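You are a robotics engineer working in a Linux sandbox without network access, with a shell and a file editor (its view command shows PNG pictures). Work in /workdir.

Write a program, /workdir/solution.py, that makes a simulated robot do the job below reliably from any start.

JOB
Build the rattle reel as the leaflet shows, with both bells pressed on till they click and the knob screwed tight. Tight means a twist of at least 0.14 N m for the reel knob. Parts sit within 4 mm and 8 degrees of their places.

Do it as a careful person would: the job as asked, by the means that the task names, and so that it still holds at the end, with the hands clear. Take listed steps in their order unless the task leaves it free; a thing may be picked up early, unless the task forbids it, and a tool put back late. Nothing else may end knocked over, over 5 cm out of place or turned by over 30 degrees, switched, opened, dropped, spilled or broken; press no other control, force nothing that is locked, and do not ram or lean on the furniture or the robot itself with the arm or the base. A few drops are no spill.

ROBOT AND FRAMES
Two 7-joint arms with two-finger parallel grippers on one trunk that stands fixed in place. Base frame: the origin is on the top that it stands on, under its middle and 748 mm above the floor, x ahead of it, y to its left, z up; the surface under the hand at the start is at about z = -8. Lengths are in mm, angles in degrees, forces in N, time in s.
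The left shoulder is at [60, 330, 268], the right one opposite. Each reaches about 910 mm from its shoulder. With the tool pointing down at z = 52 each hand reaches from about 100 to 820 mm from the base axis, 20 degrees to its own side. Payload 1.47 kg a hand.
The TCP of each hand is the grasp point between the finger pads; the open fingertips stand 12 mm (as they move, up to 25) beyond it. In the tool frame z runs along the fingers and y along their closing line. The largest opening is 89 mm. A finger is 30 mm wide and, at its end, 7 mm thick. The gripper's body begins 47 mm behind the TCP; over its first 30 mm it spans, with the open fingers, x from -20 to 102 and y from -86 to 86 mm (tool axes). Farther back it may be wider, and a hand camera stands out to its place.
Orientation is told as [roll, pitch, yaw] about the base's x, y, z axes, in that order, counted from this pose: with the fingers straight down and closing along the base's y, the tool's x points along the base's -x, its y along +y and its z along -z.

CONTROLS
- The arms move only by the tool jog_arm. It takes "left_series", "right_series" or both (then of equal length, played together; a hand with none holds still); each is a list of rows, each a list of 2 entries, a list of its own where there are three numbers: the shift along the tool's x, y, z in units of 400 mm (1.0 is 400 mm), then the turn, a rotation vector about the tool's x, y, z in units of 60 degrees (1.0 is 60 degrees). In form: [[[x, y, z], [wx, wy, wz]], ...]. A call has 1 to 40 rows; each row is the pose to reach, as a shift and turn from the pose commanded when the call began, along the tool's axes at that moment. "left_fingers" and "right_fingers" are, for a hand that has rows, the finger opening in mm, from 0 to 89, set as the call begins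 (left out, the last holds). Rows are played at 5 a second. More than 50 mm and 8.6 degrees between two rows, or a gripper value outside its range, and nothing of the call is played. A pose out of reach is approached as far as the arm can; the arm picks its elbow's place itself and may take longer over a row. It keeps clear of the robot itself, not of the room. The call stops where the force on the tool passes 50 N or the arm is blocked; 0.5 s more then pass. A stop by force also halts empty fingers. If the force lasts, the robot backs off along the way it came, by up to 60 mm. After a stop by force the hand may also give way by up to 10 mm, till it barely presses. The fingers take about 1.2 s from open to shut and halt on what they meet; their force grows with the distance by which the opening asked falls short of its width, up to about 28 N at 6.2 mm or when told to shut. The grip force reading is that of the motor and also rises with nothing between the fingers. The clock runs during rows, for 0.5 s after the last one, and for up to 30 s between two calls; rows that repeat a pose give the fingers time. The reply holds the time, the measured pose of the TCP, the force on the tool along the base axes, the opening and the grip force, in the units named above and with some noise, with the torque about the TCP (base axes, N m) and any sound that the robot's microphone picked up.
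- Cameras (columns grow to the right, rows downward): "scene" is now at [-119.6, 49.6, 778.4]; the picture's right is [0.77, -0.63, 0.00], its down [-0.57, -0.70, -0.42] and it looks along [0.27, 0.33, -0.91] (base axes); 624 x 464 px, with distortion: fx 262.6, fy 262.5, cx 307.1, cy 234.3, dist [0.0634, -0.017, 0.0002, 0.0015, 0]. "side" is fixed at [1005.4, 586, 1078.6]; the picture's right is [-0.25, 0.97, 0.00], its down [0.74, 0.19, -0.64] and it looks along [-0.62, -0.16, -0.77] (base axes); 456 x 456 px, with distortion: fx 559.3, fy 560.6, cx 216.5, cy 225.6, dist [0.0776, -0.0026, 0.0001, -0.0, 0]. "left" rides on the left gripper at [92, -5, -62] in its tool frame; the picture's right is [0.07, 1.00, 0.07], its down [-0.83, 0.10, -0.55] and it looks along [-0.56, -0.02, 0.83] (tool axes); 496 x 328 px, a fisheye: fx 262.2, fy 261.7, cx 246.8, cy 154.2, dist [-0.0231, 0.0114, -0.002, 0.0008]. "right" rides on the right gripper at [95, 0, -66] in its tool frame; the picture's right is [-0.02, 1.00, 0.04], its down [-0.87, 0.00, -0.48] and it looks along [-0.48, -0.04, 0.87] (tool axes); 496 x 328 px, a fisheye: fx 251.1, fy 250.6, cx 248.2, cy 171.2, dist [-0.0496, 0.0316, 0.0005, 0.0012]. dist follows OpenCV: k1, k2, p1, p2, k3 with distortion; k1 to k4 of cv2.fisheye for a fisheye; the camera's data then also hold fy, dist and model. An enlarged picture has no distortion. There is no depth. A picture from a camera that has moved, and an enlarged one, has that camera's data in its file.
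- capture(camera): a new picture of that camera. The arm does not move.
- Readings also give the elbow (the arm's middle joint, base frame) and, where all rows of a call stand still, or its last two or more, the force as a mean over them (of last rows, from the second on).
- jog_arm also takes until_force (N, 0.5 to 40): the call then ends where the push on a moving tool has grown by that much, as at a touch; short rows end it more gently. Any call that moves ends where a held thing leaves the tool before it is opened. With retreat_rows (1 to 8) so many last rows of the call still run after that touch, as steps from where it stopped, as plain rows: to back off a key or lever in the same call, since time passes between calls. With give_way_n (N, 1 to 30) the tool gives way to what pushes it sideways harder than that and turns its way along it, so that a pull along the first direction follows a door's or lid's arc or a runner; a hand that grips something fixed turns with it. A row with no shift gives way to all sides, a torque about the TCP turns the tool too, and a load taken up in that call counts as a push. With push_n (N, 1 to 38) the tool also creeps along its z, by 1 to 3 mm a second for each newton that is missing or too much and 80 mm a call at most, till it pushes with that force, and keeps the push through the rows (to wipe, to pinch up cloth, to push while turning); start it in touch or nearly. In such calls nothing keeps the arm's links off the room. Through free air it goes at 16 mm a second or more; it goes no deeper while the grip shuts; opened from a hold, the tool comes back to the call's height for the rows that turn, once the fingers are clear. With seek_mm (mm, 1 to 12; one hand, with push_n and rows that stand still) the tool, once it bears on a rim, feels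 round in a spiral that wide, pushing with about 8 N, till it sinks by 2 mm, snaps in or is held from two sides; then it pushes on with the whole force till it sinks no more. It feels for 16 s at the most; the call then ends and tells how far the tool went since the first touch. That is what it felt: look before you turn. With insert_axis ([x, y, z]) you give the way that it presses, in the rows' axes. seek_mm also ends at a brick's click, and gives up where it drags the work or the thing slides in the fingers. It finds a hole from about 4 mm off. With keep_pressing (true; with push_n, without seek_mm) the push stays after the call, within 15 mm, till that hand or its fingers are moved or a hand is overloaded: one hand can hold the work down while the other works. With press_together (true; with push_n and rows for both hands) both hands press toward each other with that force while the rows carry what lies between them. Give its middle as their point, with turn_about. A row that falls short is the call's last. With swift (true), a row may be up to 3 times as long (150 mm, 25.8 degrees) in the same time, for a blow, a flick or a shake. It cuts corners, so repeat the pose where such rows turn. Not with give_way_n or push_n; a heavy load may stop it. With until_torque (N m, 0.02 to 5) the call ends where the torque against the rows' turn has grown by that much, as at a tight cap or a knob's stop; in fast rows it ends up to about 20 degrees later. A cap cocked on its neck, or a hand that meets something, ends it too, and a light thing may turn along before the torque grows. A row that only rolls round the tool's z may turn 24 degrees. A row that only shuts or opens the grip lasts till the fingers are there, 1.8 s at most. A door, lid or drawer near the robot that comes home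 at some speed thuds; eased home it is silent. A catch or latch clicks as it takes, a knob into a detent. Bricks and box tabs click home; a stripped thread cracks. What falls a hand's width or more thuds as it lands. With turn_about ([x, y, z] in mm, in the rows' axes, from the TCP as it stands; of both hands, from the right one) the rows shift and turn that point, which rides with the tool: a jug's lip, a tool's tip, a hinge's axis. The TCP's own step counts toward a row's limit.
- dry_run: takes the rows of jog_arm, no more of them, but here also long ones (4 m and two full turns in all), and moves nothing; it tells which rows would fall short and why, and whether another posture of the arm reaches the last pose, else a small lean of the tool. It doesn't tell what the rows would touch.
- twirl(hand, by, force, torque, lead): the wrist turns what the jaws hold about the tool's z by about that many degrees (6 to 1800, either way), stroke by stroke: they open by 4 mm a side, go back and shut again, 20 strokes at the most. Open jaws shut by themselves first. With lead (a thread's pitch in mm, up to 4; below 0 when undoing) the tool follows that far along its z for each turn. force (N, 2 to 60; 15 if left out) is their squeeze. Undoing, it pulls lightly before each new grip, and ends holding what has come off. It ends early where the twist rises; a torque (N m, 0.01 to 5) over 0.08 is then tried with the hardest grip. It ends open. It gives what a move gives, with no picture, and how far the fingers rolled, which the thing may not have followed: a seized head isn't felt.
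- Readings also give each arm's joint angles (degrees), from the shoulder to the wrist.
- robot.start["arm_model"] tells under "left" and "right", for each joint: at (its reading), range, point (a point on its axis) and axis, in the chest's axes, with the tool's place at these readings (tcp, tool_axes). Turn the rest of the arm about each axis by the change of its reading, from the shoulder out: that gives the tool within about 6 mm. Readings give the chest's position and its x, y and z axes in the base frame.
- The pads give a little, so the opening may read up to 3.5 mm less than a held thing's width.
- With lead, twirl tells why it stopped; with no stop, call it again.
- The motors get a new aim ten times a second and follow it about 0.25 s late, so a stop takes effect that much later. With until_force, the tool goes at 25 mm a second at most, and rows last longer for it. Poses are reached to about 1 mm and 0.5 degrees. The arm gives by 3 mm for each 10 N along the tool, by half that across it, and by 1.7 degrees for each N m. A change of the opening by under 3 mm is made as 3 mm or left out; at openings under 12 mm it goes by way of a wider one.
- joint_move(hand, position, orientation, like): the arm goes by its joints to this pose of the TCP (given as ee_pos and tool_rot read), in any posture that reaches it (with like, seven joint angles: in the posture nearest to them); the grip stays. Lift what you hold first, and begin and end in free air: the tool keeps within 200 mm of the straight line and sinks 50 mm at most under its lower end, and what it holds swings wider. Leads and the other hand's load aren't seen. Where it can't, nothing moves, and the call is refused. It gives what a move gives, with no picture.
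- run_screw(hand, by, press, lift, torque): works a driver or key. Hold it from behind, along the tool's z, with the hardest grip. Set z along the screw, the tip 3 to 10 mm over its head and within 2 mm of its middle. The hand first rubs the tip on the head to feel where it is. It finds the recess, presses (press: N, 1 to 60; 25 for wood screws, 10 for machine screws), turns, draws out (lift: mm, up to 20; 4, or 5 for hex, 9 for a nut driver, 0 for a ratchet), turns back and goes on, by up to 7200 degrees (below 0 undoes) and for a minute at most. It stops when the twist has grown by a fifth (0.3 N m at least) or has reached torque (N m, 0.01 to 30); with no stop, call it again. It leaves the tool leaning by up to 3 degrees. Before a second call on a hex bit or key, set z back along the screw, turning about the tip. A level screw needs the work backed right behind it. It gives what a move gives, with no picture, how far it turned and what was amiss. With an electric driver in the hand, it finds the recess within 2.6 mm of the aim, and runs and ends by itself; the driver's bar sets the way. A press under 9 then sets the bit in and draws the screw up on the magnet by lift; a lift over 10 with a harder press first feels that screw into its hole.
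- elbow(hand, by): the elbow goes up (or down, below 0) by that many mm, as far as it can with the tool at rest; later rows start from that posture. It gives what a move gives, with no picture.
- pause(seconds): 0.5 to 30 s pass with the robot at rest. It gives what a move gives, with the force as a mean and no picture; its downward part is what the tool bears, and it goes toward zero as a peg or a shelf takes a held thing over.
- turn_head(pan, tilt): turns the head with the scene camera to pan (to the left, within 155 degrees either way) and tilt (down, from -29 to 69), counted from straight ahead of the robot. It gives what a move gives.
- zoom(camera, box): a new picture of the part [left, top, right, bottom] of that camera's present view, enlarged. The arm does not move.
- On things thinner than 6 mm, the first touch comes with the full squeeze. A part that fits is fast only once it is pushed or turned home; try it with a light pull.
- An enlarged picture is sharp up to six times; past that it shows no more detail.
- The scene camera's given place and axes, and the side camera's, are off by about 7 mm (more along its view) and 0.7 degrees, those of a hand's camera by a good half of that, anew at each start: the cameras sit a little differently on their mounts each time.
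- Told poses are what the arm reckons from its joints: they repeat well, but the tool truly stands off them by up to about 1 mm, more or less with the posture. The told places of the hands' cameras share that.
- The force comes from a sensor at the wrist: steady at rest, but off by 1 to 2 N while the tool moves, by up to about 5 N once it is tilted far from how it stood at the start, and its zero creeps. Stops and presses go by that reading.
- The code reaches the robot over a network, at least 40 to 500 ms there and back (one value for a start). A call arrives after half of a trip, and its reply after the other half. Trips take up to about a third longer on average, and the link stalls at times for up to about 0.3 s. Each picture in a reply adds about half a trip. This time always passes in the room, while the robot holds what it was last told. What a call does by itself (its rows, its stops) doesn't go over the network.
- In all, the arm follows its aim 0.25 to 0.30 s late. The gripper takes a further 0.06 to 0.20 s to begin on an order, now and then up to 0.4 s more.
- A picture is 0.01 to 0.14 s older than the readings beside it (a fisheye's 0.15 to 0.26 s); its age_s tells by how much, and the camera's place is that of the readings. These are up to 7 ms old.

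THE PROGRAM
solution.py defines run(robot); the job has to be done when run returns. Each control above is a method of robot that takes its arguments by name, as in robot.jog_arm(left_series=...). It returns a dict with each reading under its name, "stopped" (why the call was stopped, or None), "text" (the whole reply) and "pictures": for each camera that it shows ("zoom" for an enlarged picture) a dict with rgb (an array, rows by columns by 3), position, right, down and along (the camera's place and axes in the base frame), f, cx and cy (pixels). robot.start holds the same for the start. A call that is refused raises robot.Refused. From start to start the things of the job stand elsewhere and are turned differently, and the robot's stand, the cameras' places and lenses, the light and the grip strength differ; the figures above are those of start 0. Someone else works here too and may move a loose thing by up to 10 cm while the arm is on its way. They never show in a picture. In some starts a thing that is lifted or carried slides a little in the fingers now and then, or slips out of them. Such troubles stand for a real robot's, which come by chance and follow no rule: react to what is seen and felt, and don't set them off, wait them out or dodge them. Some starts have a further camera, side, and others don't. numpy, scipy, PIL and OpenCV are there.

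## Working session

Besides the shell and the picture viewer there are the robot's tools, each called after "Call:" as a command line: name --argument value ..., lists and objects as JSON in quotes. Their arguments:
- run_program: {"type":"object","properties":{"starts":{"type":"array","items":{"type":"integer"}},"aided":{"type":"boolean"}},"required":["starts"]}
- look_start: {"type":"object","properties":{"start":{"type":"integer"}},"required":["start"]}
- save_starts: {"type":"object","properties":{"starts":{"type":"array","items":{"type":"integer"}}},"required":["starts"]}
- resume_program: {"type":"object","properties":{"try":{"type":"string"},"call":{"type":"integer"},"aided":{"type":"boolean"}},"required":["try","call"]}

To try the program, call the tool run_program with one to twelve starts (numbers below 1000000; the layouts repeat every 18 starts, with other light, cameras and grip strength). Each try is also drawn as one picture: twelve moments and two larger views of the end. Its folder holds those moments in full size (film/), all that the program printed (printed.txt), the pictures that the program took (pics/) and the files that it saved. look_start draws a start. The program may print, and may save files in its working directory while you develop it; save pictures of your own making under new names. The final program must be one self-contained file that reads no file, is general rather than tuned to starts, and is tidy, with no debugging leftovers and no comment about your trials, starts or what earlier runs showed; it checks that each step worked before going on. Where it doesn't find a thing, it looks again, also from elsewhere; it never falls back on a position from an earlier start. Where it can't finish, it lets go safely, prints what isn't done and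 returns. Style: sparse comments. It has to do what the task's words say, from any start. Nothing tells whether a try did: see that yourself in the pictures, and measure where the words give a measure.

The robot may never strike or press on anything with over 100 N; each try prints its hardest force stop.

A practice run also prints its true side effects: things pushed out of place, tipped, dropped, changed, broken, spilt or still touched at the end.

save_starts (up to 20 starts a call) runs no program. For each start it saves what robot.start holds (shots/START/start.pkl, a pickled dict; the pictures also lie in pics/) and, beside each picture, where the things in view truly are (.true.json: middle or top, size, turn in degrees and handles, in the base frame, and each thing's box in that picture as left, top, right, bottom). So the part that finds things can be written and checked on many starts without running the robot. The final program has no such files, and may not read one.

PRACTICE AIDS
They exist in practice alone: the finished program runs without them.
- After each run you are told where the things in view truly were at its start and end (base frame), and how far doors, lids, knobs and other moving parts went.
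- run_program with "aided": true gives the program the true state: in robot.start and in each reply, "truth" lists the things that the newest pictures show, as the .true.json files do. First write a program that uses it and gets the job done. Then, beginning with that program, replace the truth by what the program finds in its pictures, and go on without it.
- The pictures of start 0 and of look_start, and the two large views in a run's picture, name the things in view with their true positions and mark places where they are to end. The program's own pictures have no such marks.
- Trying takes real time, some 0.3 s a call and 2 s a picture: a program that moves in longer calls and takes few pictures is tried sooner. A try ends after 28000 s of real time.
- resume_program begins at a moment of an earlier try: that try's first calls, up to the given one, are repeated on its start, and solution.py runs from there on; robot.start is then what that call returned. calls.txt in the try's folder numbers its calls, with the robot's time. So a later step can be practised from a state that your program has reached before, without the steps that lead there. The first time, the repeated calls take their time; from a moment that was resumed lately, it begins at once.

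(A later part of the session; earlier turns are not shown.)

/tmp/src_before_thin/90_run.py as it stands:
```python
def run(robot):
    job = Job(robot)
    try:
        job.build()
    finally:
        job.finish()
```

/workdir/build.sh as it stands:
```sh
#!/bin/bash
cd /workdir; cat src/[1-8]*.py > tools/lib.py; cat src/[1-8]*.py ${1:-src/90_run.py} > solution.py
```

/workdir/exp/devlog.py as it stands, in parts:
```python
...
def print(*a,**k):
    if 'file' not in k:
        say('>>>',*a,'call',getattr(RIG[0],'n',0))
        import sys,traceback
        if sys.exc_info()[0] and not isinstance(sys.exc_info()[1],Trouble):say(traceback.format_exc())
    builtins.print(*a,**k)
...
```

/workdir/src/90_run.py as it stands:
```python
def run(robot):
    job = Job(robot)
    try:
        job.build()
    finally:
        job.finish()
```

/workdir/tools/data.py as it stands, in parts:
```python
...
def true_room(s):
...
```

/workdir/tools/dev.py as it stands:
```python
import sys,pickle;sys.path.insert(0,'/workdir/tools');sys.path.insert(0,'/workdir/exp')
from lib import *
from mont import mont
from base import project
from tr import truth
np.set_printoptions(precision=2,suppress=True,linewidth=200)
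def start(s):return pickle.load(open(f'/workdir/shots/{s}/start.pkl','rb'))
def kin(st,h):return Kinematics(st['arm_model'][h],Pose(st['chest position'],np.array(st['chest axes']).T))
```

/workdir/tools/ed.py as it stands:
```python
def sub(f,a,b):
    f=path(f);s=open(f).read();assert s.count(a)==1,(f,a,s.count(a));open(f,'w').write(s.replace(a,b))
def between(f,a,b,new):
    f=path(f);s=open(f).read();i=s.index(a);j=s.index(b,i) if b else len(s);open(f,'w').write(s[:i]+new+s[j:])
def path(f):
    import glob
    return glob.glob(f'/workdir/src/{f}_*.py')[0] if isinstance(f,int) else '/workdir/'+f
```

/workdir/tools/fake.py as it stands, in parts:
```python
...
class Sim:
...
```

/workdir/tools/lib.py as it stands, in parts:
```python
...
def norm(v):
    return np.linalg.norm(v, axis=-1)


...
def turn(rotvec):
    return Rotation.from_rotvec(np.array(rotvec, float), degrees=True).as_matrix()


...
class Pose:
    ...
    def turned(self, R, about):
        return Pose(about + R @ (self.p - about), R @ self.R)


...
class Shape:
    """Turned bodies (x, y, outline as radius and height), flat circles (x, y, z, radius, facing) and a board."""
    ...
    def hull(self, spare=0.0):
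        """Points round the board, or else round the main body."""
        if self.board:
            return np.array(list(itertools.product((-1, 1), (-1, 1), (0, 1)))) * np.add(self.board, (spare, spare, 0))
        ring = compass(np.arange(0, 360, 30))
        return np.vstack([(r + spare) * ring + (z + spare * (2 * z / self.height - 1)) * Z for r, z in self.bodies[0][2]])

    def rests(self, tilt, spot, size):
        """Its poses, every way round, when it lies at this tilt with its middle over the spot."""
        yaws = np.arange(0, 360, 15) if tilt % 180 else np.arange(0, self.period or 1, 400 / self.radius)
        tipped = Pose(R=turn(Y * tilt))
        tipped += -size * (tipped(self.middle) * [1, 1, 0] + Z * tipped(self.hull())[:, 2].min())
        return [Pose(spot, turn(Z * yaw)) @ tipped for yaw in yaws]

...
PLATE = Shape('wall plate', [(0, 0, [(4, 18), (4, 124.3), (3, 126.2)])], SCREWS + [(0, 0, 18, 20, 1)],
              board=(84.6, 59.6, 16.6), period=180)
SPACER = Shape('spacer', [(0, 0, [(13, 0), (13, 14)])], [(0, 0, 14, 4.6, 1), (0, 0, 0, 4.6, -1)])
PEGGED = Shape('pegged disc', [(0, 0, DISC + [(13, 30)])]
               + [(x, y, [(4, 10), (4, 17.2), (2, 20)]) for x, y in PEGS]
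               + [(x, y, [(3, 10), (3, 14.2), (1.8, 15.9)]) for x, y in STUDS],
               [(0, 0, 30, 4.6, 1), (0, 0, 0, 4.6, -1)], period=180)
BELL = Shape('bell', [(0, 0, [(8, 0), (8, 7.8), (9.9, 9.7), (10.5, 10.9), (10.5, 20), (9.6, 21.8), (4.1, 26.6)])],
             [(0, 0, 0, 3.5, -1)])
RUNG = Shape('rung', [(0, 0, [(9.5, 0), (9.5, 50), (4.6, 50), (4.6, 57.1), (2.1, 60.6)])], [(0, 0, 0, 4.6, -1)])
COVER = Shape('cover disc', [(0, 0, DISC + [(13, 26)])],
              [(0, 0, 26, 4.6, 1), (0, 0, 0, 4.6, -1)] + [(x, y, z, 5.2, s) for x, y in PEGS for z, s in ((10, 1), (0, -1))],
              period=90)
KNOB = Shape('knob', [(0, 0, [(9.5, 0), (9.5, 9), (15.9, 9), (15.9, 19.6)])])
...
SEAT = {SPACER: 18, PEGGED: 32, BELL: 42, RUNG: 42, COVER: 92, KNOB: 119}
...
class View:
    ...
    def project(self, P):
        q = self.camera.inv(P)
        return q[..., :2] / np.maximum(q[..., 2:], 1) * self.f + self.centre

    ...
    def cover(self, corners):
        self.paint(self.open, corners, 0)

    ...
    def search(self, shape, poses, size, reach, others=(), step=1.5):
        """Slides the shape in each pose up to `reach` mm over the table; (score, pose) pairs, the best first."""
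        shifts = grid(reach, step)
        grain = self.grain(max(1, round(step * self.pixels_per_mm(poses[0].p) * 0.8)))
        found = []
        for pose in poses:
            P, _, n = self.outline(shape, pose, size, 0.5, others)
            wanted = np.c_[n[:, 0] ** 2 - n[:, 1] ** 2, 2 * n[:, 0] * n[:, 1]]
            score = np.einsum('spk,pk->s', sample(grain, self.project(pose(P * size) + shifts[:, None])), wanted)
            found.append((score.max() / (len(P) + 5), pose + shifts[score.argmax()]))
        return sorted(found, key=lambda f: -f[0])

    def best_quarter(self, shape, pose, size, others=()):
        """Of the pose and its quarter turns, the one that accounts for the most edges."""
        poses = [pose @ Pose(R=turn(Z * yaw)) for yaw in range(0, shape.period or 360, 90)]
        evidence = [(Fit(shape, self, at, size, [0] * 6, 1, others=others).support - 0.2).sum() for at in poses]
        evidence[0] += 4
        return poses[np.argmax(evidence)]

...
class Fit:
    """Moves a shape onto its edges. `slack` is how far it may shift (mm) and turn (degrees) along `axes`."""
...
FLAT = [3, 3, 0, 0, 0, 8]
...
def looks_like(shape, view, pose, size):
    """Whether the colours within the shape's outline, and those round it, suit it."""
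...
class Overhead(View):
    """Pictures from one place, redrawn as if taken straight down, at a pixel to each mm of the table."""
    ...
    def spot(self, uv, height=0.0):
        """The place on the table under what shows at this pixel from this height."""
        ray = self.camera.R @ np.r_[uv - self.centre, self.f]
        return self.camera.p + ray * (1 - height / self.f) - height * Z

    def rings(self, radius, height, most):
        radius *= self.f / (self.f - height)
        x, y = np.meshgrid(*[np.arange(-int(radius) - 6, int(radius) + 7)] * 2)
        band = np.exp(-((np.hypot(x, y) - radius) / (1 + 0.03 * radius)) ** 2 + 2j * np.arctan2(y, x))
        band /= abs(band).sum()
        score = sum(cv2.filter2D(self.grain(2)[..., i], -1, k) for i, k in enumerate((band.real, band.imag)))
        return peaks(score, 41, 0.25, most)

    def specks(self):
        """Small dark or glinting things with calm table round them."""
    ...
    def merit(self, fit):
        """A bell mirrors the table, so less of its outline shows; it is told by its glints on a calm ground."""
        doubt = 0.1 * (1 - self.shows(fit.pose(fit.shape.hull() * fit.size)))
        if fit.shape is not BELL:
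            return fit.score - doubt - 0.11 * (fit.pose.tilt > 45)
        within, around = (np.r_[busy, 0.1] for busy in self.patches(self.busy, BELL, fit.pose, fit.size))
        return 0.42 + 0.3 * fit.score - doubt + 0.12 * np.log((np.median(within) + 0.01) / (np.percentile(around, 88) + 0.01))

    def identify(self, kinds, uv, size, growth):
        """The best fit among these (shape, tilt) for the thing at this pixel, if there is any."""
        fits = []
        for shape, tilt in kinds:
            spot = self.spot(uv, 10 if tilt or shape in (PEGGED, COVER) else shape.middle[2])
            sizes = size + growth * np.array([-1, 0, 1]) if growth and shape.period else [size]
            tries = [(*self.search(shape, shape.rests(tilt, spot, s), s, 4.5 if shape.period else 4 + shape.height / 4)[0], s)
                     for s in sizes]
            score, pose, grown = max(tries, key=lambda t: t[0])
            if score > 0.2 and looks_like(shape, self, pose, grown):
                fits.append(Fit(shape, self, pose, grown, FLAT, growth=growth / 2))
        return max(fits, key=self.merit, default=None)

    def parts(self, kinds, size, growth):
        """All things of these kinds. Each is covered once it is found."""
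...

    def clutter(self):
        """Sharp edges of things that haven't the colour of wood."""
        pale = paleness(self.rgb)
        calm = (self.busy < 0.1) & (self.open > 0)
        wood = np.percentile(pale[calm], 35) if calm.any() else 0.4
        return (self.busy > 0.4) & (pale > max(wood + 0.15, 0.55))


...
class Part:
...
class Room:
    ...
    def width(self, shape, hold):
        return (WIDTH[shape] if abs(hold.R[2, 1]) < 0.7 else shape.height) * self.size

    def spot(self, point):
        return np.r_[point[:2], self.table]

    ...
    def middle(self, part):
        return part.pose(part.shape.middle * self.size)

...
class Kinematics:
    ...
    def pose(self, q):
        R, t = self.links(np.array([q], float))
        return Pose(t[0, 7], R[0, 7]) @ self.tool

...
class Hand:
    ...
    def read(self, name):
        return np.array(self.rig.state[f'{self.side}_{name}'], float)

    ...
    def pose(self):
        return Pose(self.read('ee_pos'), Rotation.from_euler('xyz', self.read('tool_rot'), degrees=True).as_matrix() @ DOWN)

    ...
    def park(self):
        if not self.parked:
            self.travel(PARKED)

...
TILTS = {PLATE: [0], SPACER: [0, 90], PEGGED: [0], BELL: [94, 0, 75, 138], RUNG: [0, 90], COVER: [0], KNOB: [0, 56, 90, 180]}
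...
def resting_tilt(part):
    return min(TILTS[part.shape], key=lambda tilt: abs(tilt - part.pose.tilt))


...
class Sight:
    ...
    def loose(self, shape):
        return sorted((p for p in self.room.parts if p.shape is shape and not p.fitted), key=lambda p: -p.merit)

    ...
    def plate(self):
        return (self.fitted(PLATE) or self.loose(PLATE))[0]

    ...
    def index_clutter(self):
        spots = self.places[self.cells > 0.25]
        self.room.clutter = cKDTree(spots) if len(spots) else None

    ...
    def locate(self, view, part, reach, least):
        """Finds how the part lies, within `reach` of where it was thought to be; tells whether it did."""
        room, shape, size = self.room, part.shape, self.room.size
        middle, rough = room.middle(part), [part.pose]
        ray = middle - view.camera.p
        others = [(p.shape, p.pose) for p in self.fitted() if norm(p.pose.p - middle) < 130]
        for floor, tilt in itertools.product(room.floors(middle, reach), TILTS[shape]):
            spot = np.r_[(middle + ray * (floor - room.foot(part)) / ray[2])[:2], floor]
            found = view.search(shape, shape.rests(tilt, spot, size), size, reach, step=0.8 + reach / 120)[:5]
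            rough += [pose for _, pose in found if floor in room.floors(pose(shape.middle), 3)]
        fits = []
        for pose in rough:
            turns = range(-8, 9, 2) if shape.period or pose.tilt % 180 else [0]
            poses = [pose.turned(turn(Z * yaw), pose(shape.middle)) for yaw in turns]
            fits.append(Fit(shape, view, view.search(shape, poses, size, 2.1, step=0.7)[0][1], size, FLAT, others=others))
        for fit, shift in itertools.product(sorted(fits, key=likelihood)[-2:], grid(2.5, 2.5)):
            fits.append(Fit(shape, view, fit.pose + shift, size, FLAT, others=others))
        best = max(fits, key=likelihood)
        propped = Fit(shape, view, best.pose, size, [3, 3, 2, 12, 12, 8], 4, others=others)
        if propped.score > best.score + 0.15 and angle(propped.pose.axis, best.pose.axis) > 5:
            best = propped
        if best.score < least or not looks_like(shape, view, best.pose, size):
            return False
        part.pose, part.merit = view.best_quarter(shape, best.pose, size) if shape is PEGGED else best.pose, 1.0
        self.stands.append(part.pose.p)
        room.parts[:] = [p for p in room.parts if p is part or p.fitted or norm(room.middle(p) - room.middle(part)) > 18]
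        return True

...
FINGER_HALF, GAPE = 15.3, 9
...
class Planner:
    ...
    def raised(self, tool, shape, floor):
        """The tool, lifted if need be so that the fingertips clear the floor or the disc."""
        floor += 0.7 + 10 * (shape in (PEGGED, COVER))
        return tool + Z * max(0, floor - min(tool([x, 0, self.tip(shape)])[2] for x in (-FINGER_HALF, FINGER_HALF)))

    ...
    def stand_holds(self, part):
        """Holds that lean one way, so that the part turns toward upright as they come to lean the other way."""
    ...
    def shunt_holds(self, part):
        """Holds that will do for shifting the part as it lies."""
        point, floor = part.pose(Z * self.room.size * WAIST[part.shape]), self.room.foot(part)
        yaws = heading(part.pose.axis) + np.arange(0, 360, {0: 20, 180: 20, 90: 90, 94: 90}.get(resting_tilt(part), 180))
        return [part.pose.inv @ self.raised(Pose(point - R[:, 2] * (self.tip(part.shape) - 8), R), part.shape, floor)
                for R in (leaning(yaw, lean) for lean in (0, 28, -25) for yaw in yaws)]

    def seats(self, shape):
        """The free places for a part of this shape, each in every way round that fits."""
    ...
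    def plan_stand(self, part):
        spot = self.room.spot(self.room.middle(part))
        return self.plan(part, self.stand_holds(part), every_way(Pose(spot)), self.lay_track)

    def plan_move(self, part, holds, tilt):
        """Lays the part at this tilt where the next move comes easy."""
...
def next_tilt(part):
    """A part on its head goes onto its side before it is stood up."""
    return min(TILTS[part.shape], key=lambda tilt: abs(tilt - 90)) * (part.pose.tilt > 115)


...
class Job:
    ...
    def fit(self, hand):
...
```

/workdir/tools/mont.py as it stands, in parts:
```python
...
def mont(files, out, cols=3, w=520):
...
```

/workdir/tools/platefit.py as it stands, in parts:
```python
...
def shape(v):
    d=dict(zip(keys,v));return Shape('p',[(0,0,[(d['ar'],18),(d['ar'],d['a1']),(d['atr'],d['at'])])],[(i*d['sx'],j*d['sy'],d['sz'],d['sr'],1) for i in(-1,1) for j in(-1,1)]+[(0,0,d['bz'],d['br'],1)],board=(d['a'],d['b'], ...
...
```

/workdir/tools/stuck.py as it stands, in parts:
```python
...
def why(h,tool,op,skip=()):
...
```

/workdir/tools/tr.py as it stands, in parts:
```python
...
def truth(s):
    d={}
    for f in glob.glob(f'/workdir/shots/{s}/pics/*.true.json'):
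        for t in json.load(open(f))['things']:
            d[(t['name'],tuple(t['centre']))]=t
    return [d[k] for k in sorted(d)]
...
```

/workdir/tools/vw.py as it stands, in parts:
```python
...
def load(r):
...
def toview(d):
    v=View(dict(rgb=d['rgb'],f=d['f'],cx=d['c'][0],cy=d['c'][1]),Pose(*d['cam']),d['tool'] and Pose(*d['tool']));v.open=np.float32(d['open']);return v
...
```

View /tmp/a.png

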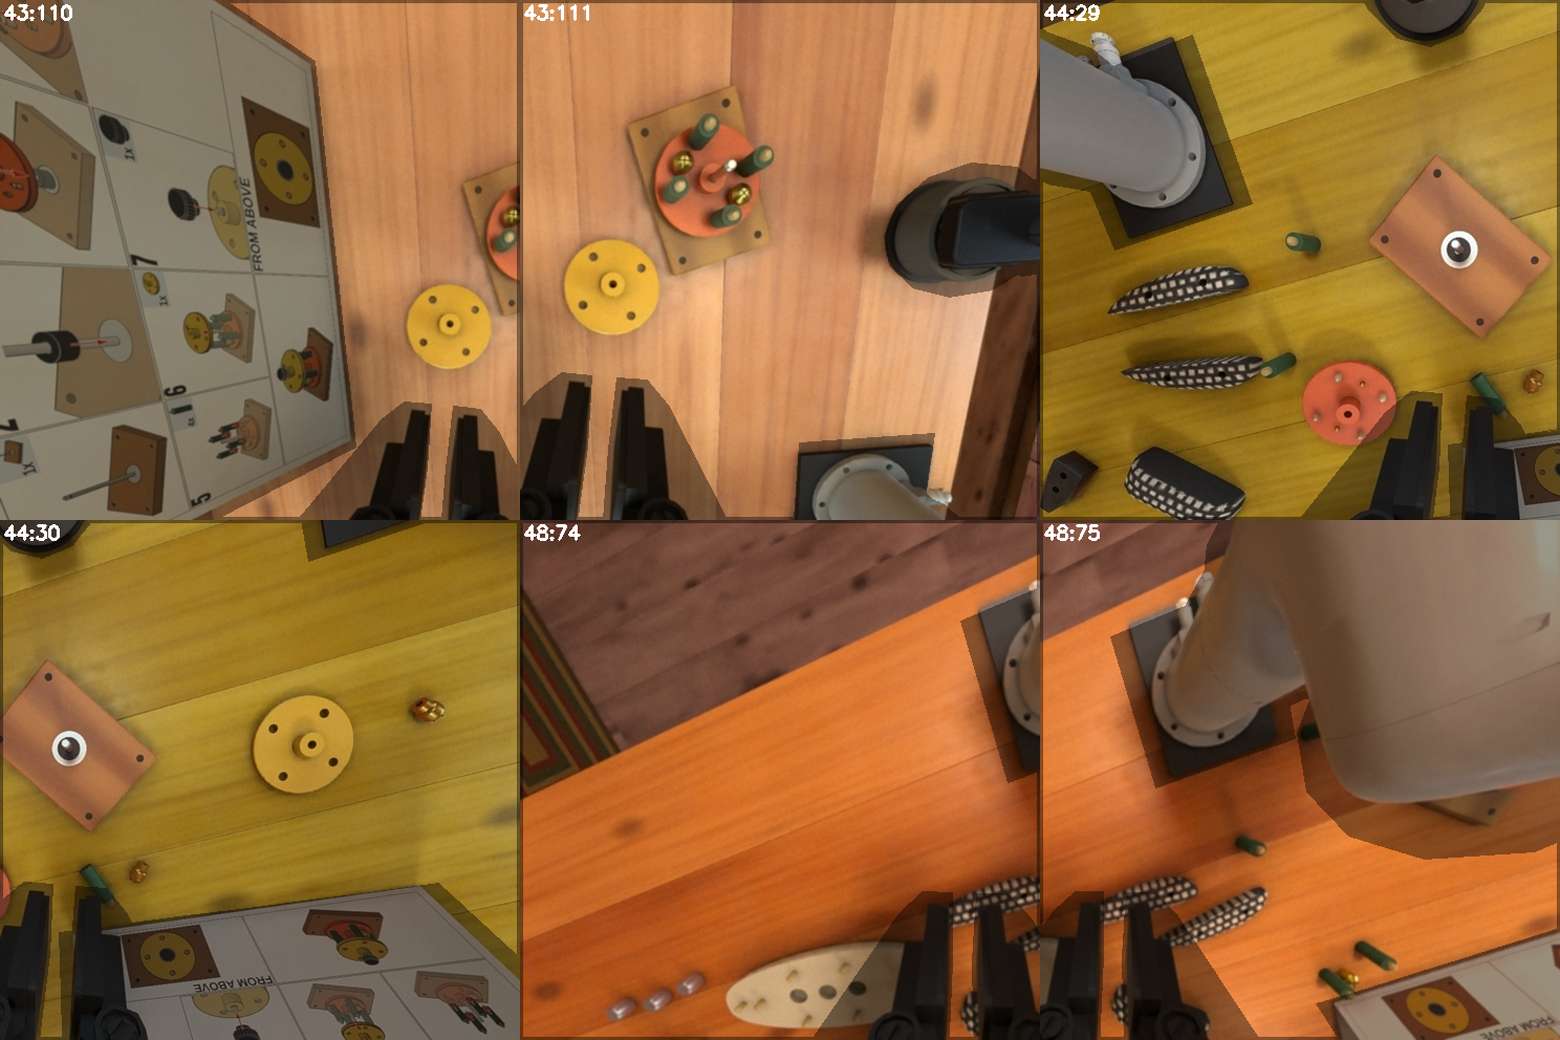

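```bash
cd /workdir && cat > /tmp/t5.py <<'E'
import sys,time;sys.path.insert(0,'/workdir/tools')
from vw import *
import re
def ov(r,ii):
    V=load(r);txt=open(f'/workdir/runs/{r}/out.txt').read()
    size,table=map(float,re.findall(r'size (\S+) table (\S+)',txt)[-1])
    return Overhead([toview(V[i]) for i in ii],table),size,V[ii[-1]]['truth']
if __name__=='__main__':
  for r,ii,sh in(('020_start43',(110,111),COVER),('020_start44',(29,30),PEGGED),('020_start43',(116,117),COVER),('020_start44',(35,36),PEGGED),('020_start44',(38,39),PEGGED)):
    o,size,T=ov(r,ii)
    print(r,[o.spot(uv,10).round() for uv in o.rings(53.5*size,10,6)],[o.spot(uv,20).round() for uv in o.rings(53.5*size,20,6)])
    t=time.time();print([(p.shape.name,p.pose.p.round(),round(p.pose.tilt),p.merit) for p in o.parts([(sh,0)],size,0)],time.time()-t)
  for ii in((58,59),(74,75),(77,78),(80,81)):
    o,size,T=ov('020_start48',ii)
    print([o.spot(uv,10).round()[:2] for uv in o.specks() if norm(o.spot(uv,10)[:2]-[489,-235])<60])
    t=time.time();print([(p.shape.name[:4],p.pose.p[:2].round(),round(p.pose.tilt),round(float(p.merit),2)) for p in o.parts([(s,t) for s in(RUNG,BELL) for t in TILTS[s]],size,0)],time.time()-t)
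    print([o.spot(uv,10).round()[:2] for uv in o.specks() if norm(o.spot(uv,10)[:2]-[489,-235])<60])
E
python /tmp/t5.py
```

```text
020_start43 [array([366.,  35.,  -7.]), array([264., -66.,  -7.]), array([283., -95.,  -7.]), array([267., -30.,  -7.])] [array([365.,  34.,  -7.]), array([266., -65.,  -7.]), array([264., -31.,  -7.])]
[] 0.34496498107910156
020_start44 [array([325., 202.,  -2.]), array([ 387., -215.,   -2.]), array([291., -33.,  -2.]), array([234., -68.,  -2.]), array([ 430., -472.,   -2.]), array([294., 101.,  -2.])] [array([324., 197.,  -2.]), array([ 385., -208.,   -2.]), array([290., -33.,  -2.]), array([236., -66.,  -2.]), array([ 428., -460.,   -2.]), array([293.,  99.,  -2.])]
[] 1.0434374809265137
020_start43 [array([363.,  33.,  -7.]), array([ 313., -608.,   -7.]), array([ 644., -207.,   -7.]), array([ 523., -539.,   -7.])] [array([374.,  35.,  -7.]), array([ 324., -592.,   -7.]), array([ 646., -200.,   -7.]), array([ 529., -523.,   -7.])]
[] 0.2900199890136719
020_start44 [array([326., 205.,  -2.]), array([682., 327.,  -2.]), array([ 388., -203.,   -2.]), array([620., -71.,  -2.]), array([779., 158.,  -2.]), array([ 515., -155.,   -2.])] [array([337., 194.,  -2.]), array([680., 321.,  -2.]), array([ 396., -203.,   -2.]), array([778., 150.,  -2.]), array([623., -74.,  -2.]), array([ 521., -156.,   -2.])]
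[] 1.0555684566497803
020_start44 [array([ 284., -754.,   -2.]), array([ 178., -619.,   -2.]), array([ 267., -411.,   -2.]), array([ 440., -532.,   -2.]), array([ 248., -682.,   -2.]), array([ 430., -825.,   -2.])] [array([ 285., -751.,   -2.]), array([ 182., -620.,   -2.]), array([ 249., -680.,   -2.]), array([ 263., -415.,   -2.]), array([ 436., -534.,   -2.])]
[] 0.917639970779419
[array([ 454., -203.])]
[('rung', array([ 146., -224.]), 0, 0.59), ('rung', array([ 454., -202.]), 0, 0.6)] 3.4718267917633057
[]
[array([ 452., -204.]), array([ 495., -247.])]
[('rung', array([ 481., -257.]), 0, 0.52), ('rung', array([ 251., -328.]), 0, 0.57)] 3.490903615951538
[array([ 452., -204.]), array([ 478., -237.])]
[]
[] 4.696060657501221
[]
[]
[] 2.857363224029541
[]
```

```bash
cd /workdir && grep -n "scan v" runs/020_start48/out.txt | awk '{print $4}' | tr '\n' ' '; cat > /tmp/t6.py <<'E'
import sys,time;sys.path.insert(0,'/tmp')
from t5 import *
V=load('020_start48');txt=open('/workdir/runs/020_start48/out.txt').read()
size,table=map(float,re.findall(r'size (\S+) table (\S+)',txt)[-1])
ids=[int(a) for a in re.findall(r'scan v (\d+)',txt) if 57<int(a)<150]
ims=[]
for i in ids:
    n=2 if V[i]['tool'] else 5
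    o=Overhead([toview(V[j]) for j in range(i,i+n)],table)
    P=np.array([489,-235,4.]);uv=o.project(P).round().astype(int)
    if not o.open[uv[1],uv[0]]:continue
    f=o.identify([(BELL,t) for t in TILTS[BELL]],uv,size,0)
    print(i,n,f and(round(f.score,2),round(o.merit(f),2),round(f.pose.tilt)),[o.spot(u,10).round()[:2] for u in o.specks() if norm(u-uv)<40])
    ims.append(np.uint8(o.rgb[uv[1]-80:uv[1]+80,uv[0]-80:uv[0]+80,::-1]))
mont(ims,'/tmp/a.png',6,250)
E
python /tmp/t6.py
```

```text
0 13 18 45 58 74 77 80 83 89 95 98 101 104 107 110 113 119 125 128 131 134 137 141 144 147 151 154 157 161 164 167 170 173 179 185 189 193 196 199 202 205 211 217 221 225 228 232 238 241 244 247 253 259 262 265 268 271 274 277 283 289 292 295 298 301 304 307 313 319 322 325 328 331 334 337 343 349 352 355 58 2 (np.float64(0.32), np.float64(0.49), 75) []
74 2 (np.float64(0.21), np.float64(0.55), 138) [array([ 495., -247.])]
83 5 (np.float64(0.6), np.float64(0.56), 0) [array([ 483., -259.])]
98 2 (np.float64(0.37), np.float64(0.56), 75) [array([ 491., -251.])]
101 2 None []
104 2 (np.float64(0.33), np.float64(0.56), 138) [array([ 487., -259.])]
110 2 (np.float64(0.62), np.float64(0.64), 0) [array([ 486., -256.])]
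113 5 (np.float64(0.56), np.float64(0.55), 0) [array([ 483., -259.])]
119 2 (np.float64(0.37), np.float64(0.51), 138) [array([ 484., -256.])]
128 2 (np.float64(0.19), np.float64(0.52), 138) [array([ 482., -257.])]
137 2 (np.float64(0.39), np.float64(0.52), 138) [array([ 484., -256.])]
147 2 (np.float64(0.38), np.float64(0.51), 0) [array([ 484., -256.])]
```

View /tmp/a.png

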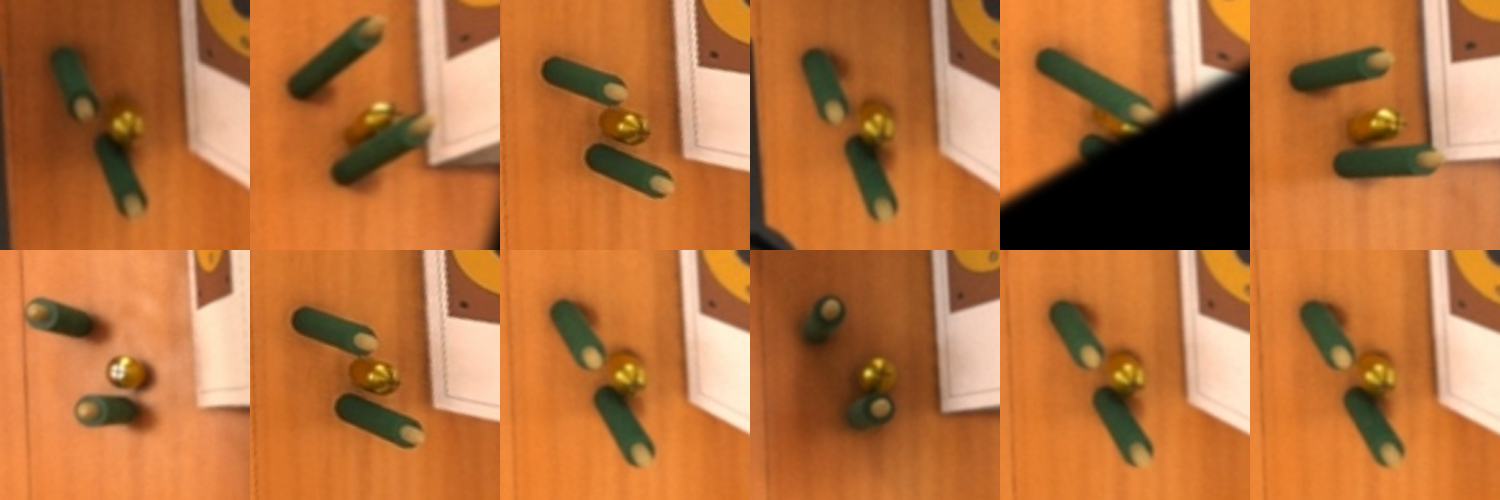

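```bash
cd /workdir && cat > /tmp/e.py <<'E'
import sys;sys.path.insert(0,'/workdir/tools')
from ed import *
between(40,'''        found = []
        for shapes, clues''','''    def clutter''','''        found, small = [], ([SPACER, KNOB, RUNG, BELL], self.specks)
        beside = (small[0], lambda: [uv for uv in self.specks() if any(norm(self.spot(uv) - p.pose.p) < 70 for p in found)])
        for shapes, clues in (([PLATE], lambda: self.rings(20 * size, 17, 6)), ([PEGGED, COVER], lambda: self.rings(53.5 * size, 10, 6)),
                              small, beside):
            wanted = [kind for kind in kinds if kind[0] in shapes]
            for uv in clues() if wanted else ():
                if self.open[uv[1], uv[0]] and (fit := self.identify(wanted, uv, size, growth)) and self.merit(fit) > 0.52:
                    found.append(Part(fit.shape, fit.pose, min(self.merit(fit), 0.9)))
                    self.cover(fit.pose(np.vstack([fit.shape.hull(4), Z * (fit.shape.height + 8)]) * fit.size))
        return found

''')
sub(40,'''                fits.append(Fit(shape, self, pose, grown, FLAT, growth=growth / 2))
''','''                fits.append(Fit(shape, self, pose, grown, FLAT, growth=growth / 2))
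                if shape in (PEGGED, COVER) and fits[-1].score < 0.52 and not growth:
                    fits.append(self.aslant(shape, spot, size, 12))
''')
sub(30,'''    def best_quarter(''','''    def aslant(self, disc, spot, size, reach, others=()):
        """The best fit of a disc that is propped on something near the spot."""
        bare, slack = Shape(disc.name, disc.bodies[:1], disc.circles[:1]), [3, 3, 3, 6, 6, 8]
        poses = [pose for tilt in (7, 14, 21, 28, 35) for pose in bare.rests(tilt, spot, size)]
        pose = max((Fit(bare, self, pose, size, slack, 4, others=others) for _, pose in self.search(bare, poses, size, reach, step=2)[:6]),
                   key=lambda fit: fit.score).pose
        _, pose = self.search(disc, [pose @ Pose(R=turn(Z * yaw)) for yaw in range(0, disc.period, 4)], size, 0)[0]
        return Fit(disc, self, pose, size, slack, others=others)

    def best_quarter(''')
E
python /tmp/e.py && ./build.sh && python /tmp/t5.py | cut -c1-250
```

```text
020_start43 [array([366.,  35.,  -7.]), array([264., -66.,  -7.]), array([283., -95.,  -7.]), array([267., -30.,  -7.])] [array([365.,  34.,  -7.]), array([266., -65.,  -7.]), array([264., -31.,  -7.])]
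[('cover disc', array([366.,  34.,  10.]), 15, np.float64(0.8019175073901905))] 1.469421148300171
020_start44 [array([325., 202.,  -2.]), array([ 387., -215.,   -2.]), array([291., -33.,  -2.]), array([234., -68.,  -2.]), array([ 430., -472.,   -2.]), array([294., 101.,  -2.])] [array([324., 197.,  -2.]), array([ 385., -208.,   -2.]), array([290.
[('pegged disc', array([ 386., -207.,   11.]), 14, np.float64(0.6773193867919438))] 1.5276217460632324
020_start43 [array([363.,  33.,  -7.]), array([ 313., -608.,   -7.]), array([ 644., -207.,   -7.]), array([ 523., -539.,   -7.])] [array([374.,  35.,  -7.]), array([ 324., -592.,   -7.]), array([ 646., -200.,   -7.]), array([ 529., -523.,   -7.])]
[('cover disc', array([369.,  35.,   7.]), 14, np.float64(0.6321623127207908))] 0.6927692890167236
020_start44 [array([326., 205.,  -2.]), array([682., 327.,  -2.]), array([ 388., -203.,   -2.]), array([620., -71.,  -2.]), array([779., 158.,  -2.]), array([ 515., -155.,   -2.])] [array([337., 194.,  -2.]), array([680., 321.,  -2.]), array([ 396., 
[] 1.687959909439087
020_start44 [array([ 284., -754.,   -2.]), array([ 178., -619.,   -2.]), array([ 267., -411.,   -2.]), array([ 440., -532.,   -2.]), array([ 248., -682.,   -2.]), array([ 430., -825.,   -2.])] [array([ 285., -751.,   -2.]), array([ 182., -620.,   -2.
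[] 0.9612777233123779
[array([ 454., -203.])]
[('rung', array([ 146., -224.]), 0, 0.59), ('rung', array([ 454., -202.]), 0, 0.6)] 3.7451460361480713
[]
[array([ 452., -204.]), array([ 495., -247.])]
[('rung', array([ 481., -257.]), 0, 0.52), ('rung', array([ 251., -328.]), 0, 0.57), ('bell', array([ 492., -229.]), 138, 0.65)] 4.340746164321899
[array([ 452., -204.])]
[]
[] 4.909624338150024
[]
[]
[] 3.026616334915161
[]
```

```bash
cd /workdir && cat > /tmp/e.py <<'E'
import sys;sys.path.insert(0,'/workdir/tools')
from ed import *
sub(40,'''            if score > 0.2 and looks_like(shape, self, pose, grown):
''','''            if score > (0.12 if shape in DISCS else 0.2) and looks_like(shape, self, pose, grown):
''')
sub(40,"if shape in (PEGGED, COVER) and fits[-1].score < 0.52 and not growth:","if shape in DISCS and fits[-1].score < 0.52 and not growth:")
sub(40,"10 if tilt or shape in (PEGGED, COVER) else","10 if tilt or shape in DISCS else")
sub(40,'''([PEGGED, COVER], lambda: self.rings(53.5 * size, 10, 6)),
                              small, beside):''','''(DISCS, lambda: self.rings(53.5 * size, 10, 6)),
                              small, beside):''')
sub(80,"10 * (shape in (PEGGED, COVER))","10 * (shape in DISCS)")
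sub(20,"KIT = {","DISCS = (PEGGED, COVER)\nKIT = {")
sub(70,'''        middle, rough = room.middle(part), [part.pose]
''','''        middle, rough = room.middle(part), [part.pose] if abs(part.pose.tilt - resting_tilt(part)) < 1 else []
''')
sub(70,'''        if propped.score > best.score + 0.15 and''','''        if shape in DISCS and propped.score < 0.7:
            propped = view.aslant(shape, room.spot(middle), size, min(reach, 90), others)
        if propped.score > best.score + 0.15 and''')
E
python /tmp/e.py && ./build.sh && python /tmp/t5.py | cut -c1-250 | grep -v "^020" | head -5; grep -h "inspect.*\(pegged\|cover\)" runs/01[67]*/out.txt | grep -o "\(pe\|co\)0\.[0-9]*" | sort | tr '\n' ' '
```

```text
[('cover disc', array([366.,  34.,  10.]), 15, np.float64(0.8019175073901905))] 1.9077918529510498
[('pegged disc', array([ 386., -207.,   11.]), 14, np.float64(0.6773193867919438))] 2.846446990966797
[('cover disc', array([369.,  35.,   7.]), 14, np.float64(0.6321623127207908))] 0.676844596862793
[] 1.7088615894317627
[] 0.961284875869751
co0.67 co0.68 co0.68 co0.68 co0.69 co0.69 co0.70 co0.71 co0.72 co0.72 co0.72 co0.72 co0.73 co0.73 co0.74 co0.74 pe0.62 pe0.64 pe0.65 pe0.66 pe0.67 pe0.68 pe0.69 pe0.69 pe0.70 pe0.74 pe0.74 pe0.75 pe0.75 pe0.75 pe0.76 pe0.77 
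```

```bash
cd /workdir && sed -i 's/if shape in DISCS and propped.score < 0.7:/if shape in DISCS and propped.score < 0.6:/' src/70_sight.py && ./build.sh && cat tools/fake.py; for r in 46 71; do echo == $r;  cut -c1-200 runs/020_start$r/out.txt | awk '/DROP/{buf=""} {buf=buf"\n"$0} END{print buf}' | head -14; grep "reel v" runs/020_start$r/out.txt | tail -1; done
```

```text
"""kinematic dry run of the planner: fake.py 'layouts' [shuffle seed] [v]"""
import os;os.environ['OMP_NUM_THREADS']=os.environ['OPENBLAS_NUM_THREADS']='1'
import sys;sys.path.insert(0,'/workdir/tools')
from data import *
import lib,time,traceback
class Sim:
    Refused=KeyError
    def __init__(s,n):s.start=start(n);s.log=[]
    def rep(s,h,q,op=None):
        p=h.arm.pose(q);r={'stopped':None,'text':'',h.side+'_joint angles':list(q),h.side+'_ee_pos':list(p.p),h.side+'_tool_rot':Rotation.from_matrix(p.R@DOWN).as_euler('xyz',degrees=True)}
        if op is not None:r[h.side+'_opening']=op if op else s.w
        return r
    def joint_move(s,hand,like,**k):return s.rep(s.rig.hands[hand=='right'],like)
    def jog_arm(s,**k):
        h=s.rig.hands['right_series' in k];q=h.joints;bad=None
        for p,w in k[h.side+'_series']:
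            (n,),(ok,)=h.arm.solve([h.aim@Pose(np.array(p)*400,turn(np.array(w)*60))],[q])
            if not ok or abs(n-q).max()>60:bad='short';s.log.append('SHORT@'+[f.name for f in traceback.extract_stack() if f.name not in('jog','line','shift','call','jog_arm')][-1]);break
            q=n
        return dict(s.rep(h,q,k.get(h.side+'_fingers')),stopped=bad)
def one(a):
    n,seed=a;sim=Sim(n);job=Job(sim);sim.rig=job.rig;sg=job.sight;room=job.room;T=true_room(n);T.feet=room.feet;rng=np.random.default_rng(seed*100+n);log=sim.log
    lib.print=lambda *a:log.append('!'+' '.join(map(str,a)))
    if seed:
        for p in T.parts:
            if p.shape is PLATE and rng.random()<.6:continue
            for _ in range(50):
                spot=T.spot(T.middle(p))+compass(rng.uniform(0,360))*rng.uniform(30,100)
                tilt=round(p.pose.tilt) if rng.random()<.75 else rng.choice(TILTS[p.shape])
                new=p.shape.rests(tilt,spot,T.size)[0].turned(turn(Z*rng.uniform(0,360)),spot)
                if min(d.min() for d in T.distances(new(p.shape.hull()),[p]))>25 and spot[0]>30 and min(norm(spot[:2]-[60,y]) for y in(330,-330))>120+p.shape.radius:p.pose=new;break
    def survey():
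        for h in job.rig.hands:h.park()
        room.parts[:]=T.parts;room.leaflets=T.leaflets;room.size=T.size;room.table=T.table;sg.cells[:]=0
        for t in truth(n):
            if t['name'].startswith('decoy'):sg.cells[norm(sg.places-t['centre'][:2])<45]=1
        sg.index_clutter()
        for p in room.parts:p.merit=.8
    def cal(h,g):
        k=0
        for d,l,a,i in PLATE_VIEWS:
            c,q=sg.viewpoints(h,g(30*Z),(d,d+50),(l,l/2+10),a,i)
            if h.visit(c,q) is not None:k+=1
        h.reluctance+=10
        if k<4:raise Trouble('calib')
        h.calibrated=True;sg.move_plate(g);sg.stands.append(g.p);log.append(f'cal{h.side[0]}{k}')
    def insp(h,p):p.merit=1;sg.stands.append(p.pose.p)
    sg.survey=survey;sg.calibrate=cal;sg.secure_plate=lambda:cal(sg.approach(sg.plate.pose(30*Z),(430,360)),sg.plate.pose);sg.inspect=insp
    sg.watch_load=sg.watch_reel=sg.scout=lambda *a:None;sg.check_seat=lambda p,*a:setattr(p,'merit',1)
    job.press=job.start_thread=job.screw=lambda *a:True
    _r=job.reach_over
    def ro(p,o):
        r=_r(p,o);log.append('+'+p.shape.name[:2]+r[0].side[0].upper());return r
    job.reach_over=ro
    _p=job.pick
    def pick(p):
        sim.w=room.width(p.part.shape,p.hold)-.8;t=p.part.pose@p.hold
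        log.append(f"{p.part.shape.name[:2]}{'~' if p.places else ''}{p.hand.side[0].upper()}{np.degrees(np.arcsin(t.R[2,0])):.0f}:{p.cost:.0f}".replace('-0:','0:'));_p(p)
    _a=job.advance
    def adv(s):
        if time.process_time()-t>100 or sum(x[0]=='!' for x in log)>3:raise TimeoutError
        _a(s)
    job.advance=adv
    job.pick=pick;t=time.process_time()
    try:job.build()
    except TimeoutError:log.append('TIMEOUT');pickle.dump([(p.shape.name,p.pose.p,p.pose.R,p.fitted) for p in room.parts],open(f'/tmp/stuck{n}_{seed}.pkl','wb'))
    except Exception:log.append(traceback.format_exc()[-300:])
    out=[x for i,x in enumerate(log) if not i or x!=log[i-1] or x[0]!='!']
    print(n,seed,'%.0fs'%(time.process_time()-t),'OK' if not job.missing() else'FAIL',' '.join(out)[:900],flush=True)
if __name__=='__main__':
    from multiprocessing import Pool
    with Pool(2) as P:P.map(one,[(n,s) for s in(eval(sys.argv[2]) if len(sys.argv)>2 else[0]) for n in eval(sys.argv[1])],1)
== 46

[979] DROP knob [213.4 -40.3  96.5] yaw 15.8 tilt 0.4 call 562
[980]   #563 jog_arm {'right_fingers': 41.3} heard: thud [213.2, -40.3, 127.3] F [-0.2, -0.7, 0.0] T [0.12, -0.01, 0.01]
[982] >>> Setback: the knob is not in the fingers call 564
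[983] seek knob [213.3 -40.3 -10.1] yaw 0.0 tilt 0.0
[984] scan v 119 knob[210.  51.]t0 0.77; bell[567. 759.]t0 0.54
[984] sought [(array([210.,  51.,  -1.]), 0, 0.77)] TRUE [([207.0, 52.0, 0.0], 180)]
[984] PICK knob fit right cost 3.5 lean 0 [  69.    1.   -0.  140.    0.   39. -141.] call 568
[993] inspect v 122 knob [207.1  52.7   8.4] yaw 180.0 tilt 180.0 moved [-2.4  1.3] kn0.59  ERR[ 0.1  0.7 -0.8] y51 t180
[993] >>> Setback: the knob lies otherwise than it seemed call 571
[993] >>> Setback: no hand gets at the knob call 571
[993] >>> Setback: no hand gets at the knob call 571
[993] >>> Setback: no hand gets at the knob call 571
[993] >>> Setback: no hand gets at the knob call 571
[956] reel v 116 [306.1 113.1  -9.2] yaw 17.2 tilt 0.1 wa0.70 re0.62  ERR[ 0.2 -0.8  0.3] y0 t0  ERR[-0.6 -0.4  0.1] y0 t0
== 71

[954] DROP knob [430.2 105.8 114.6] yaw -26.0 tilt 0.4 call 532
[955]   #533 jog_arm {'right_fingers': 41.9} heard: thud [430.4, 105.4, 146.0] F [0.9, 0.5, -0.7] T [-0.07, 0.12, 0.01]
[956] >>> Setback: the knob is not in the fingers call 534
[958] seek knob [430.2 105.8  -1.3] yaw 0.0 tilt 0.0
[959] scan v 117 knob[614. 185.]t0 0.72; bell[ 427. -812.]t138 0.56; bell[ 460. -807.]t75 0.57
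[959] search_reel v 119
[959] sought [(array([614., 185.,   8.]), 0, 0.72)] TRUE [([616.0, 189.0, 8.0], 180)]
[963] inspect v 120 knob [615.4 189.4  17.2] yaw 180.0 tilt 180.0 moved [1.5 4. ] kn0.74  ERR[-0.6  0.4 -0.1] y-23 t180
[988] lose v 120 ['kn0.56', 'kn0.55', '', '', 'kn0.72', 'kn0.74']  ERR[-0.6  0.5  0.7] y-0 t0
[988] >>> Setback: the plate is not where it was call 543
[1028] lose v 121 ['kn0.55', '', '', 'kn0.72', 'kn0.74', 'wa0.76']  ERR[-1.5  0.3  0.2] y-0 t0
[1028] >>> Setback: the plate is not where it was call 548
[1067] lose v 122 ['', '', 'kn0.72', 'kn0.74', 'wa0.76', 'wa0.78']  ERR[-2.4  2.6  0.2] y-0 t0
[959] search_reel v 119
```

```bash
cd /workdir && cat > tools/scen.py <<'E'
import sys;sys.path.insert(0,'/workdir/tools')
from stuck import *
def scen(n,shape,xy,tilt,yaw=0):
    """all before `shape` fitted, one part of it lying at xy"""
    sim=Sim(n);job=Job(sim);sim.rig=job.rig;sg=job.sight;room=job.room;T=true_room(n)
    room.leaflets=T.leaflets;room.size=T.size;room.table=T.table;sg.cells[:]=0;room.parts[:]=T.parts
    for t in truth(n):
        if t['name'].startswith('decoy'):sg.cells[norm(sg.places-t['centre'][:2])<45]=1
    sg.index_clutter();sg.stands+=[p.pose.p for p in T.parts];sg.plate.fitted=True
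    for h in job.rig.hands:h.park();h.calibrated=True
    for s in SEAT:
        if s is shape:break
        for p in sg.loose(s):p.pose=job.planner.seats(s)[0];p.fitted=p.fast=True
    p=sg.loose(shape)[0];spot=room.spot(np.array(xy,float));p.pose=shape.rests(tilt,spot,room.size)[0].turned(turn(Z*yaw),spot)
    return job,p
E
cat > /tmp/t7.py <<'E'
import sys;sys.path.insert(0,'/workdir/tools')
from scen import *
for n,xy in((10,(207,52)),(10,(300,-100)),(17,(616,189))):
    job,p=scen(n,KNOB,xy,180);pl=job.planner
    print(n,xy,pl.plan_stand(p).cost,pl.plan_move(p,pl.stand_holds(p),next_tilt(p)).cost,pl.plan_move(p,pl.shunt_holds(p),180).cost)
    h=job.rig.hands[1]
    for hold in pl.stand_holds(p)[::5]:
        t=p.pose@hold;print(round(t.yaw),round(np.degrees(np.arcsin(t.R[2,0]))),why(h,t,job.room.width(KNOB,hold)+GAPE)[0],end=' | ')
    print()
E
python /tmp/t7.py
```

```text
10 (207, 52) inf inf inf
180 54 cover disc@77:-38,pegged disc@80:-7,rung@76:-14,rung@77:-31,bell@76:-23 | -30 54 mast@19:-6 | 120 54 wall plate@51:-1 | -90 48 cover disc@139:-9,rung@126:-15 | 60 48 3.8+0.2 | -150 61 spacer@80:-14,cover disc@141:-46,pegged disc@77:-15,rung@79:-28,rung@140:-34,rung@25:-46,rung@78:-21,wall plate@78:-28,bell@79:-25,bell@78:-15 | 0 61 mast@20:-51 | 150 61 pegged disc@63:-3,wall plate@29:-2,bell@63:-12 | 120 -29 8.4+0.0 | -90 -29 3.4+2.4 | 60 -34 cover disc@76:-20,pegged disc@86:-9,rung@77:-13,rung@86:-5 | -150 -34 3.5+0.9 | 0 -40 cover disc@139:-27,pegged disc@149:-4,rung@139:-15,rung@141:-3,bell@139:-1 | 150 -40 5.3+0.2 | -60 -40 5.6+0.7 | 
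10 (300, -100) inf 20.83722164687976 inf
180 54 3.5+2.4 | -30 54 5.3+2.1 | 120 54 3.3+2.1 | -90 48 14.5+2.2 | 60 48 3.0+3.0 | -150 61 IK | 0 61 IK | 150 61 2.8+2.1 | 120 -29 3.1+0.1 | -90 -29 1.4+0.8 | 60 -34 3.1+0.0 | -150 -34 self/other | 0 -40 2.3+0.0 | 150 -40 3.0+0.4 | -60 -40 2.2+0.3 | Traceback (most recent call last):
  File "/tmp/t7.py", line 4, in <module>
    job,p=scen(n,KNOB,xy,180);pl=job.planner
          ~~~~^^^^^^^^^^^^^^^
  File "/workdir/tools/scen.py", line 10, in scen
    for h in job.rig.hands:h.park();h.calibrated=True
                           ~~~~~~^^
  File "/workdir/tools/lib.py", line 1011, in park
    self.travel(PARKED)
    ~~~~~~~~~~~^^^^^^^^
  File "/workdir/tools/lib.py", line 971, in travel
    raise NoWay('no free way for the arm')
lib.NoWay: no free way for the arm
```

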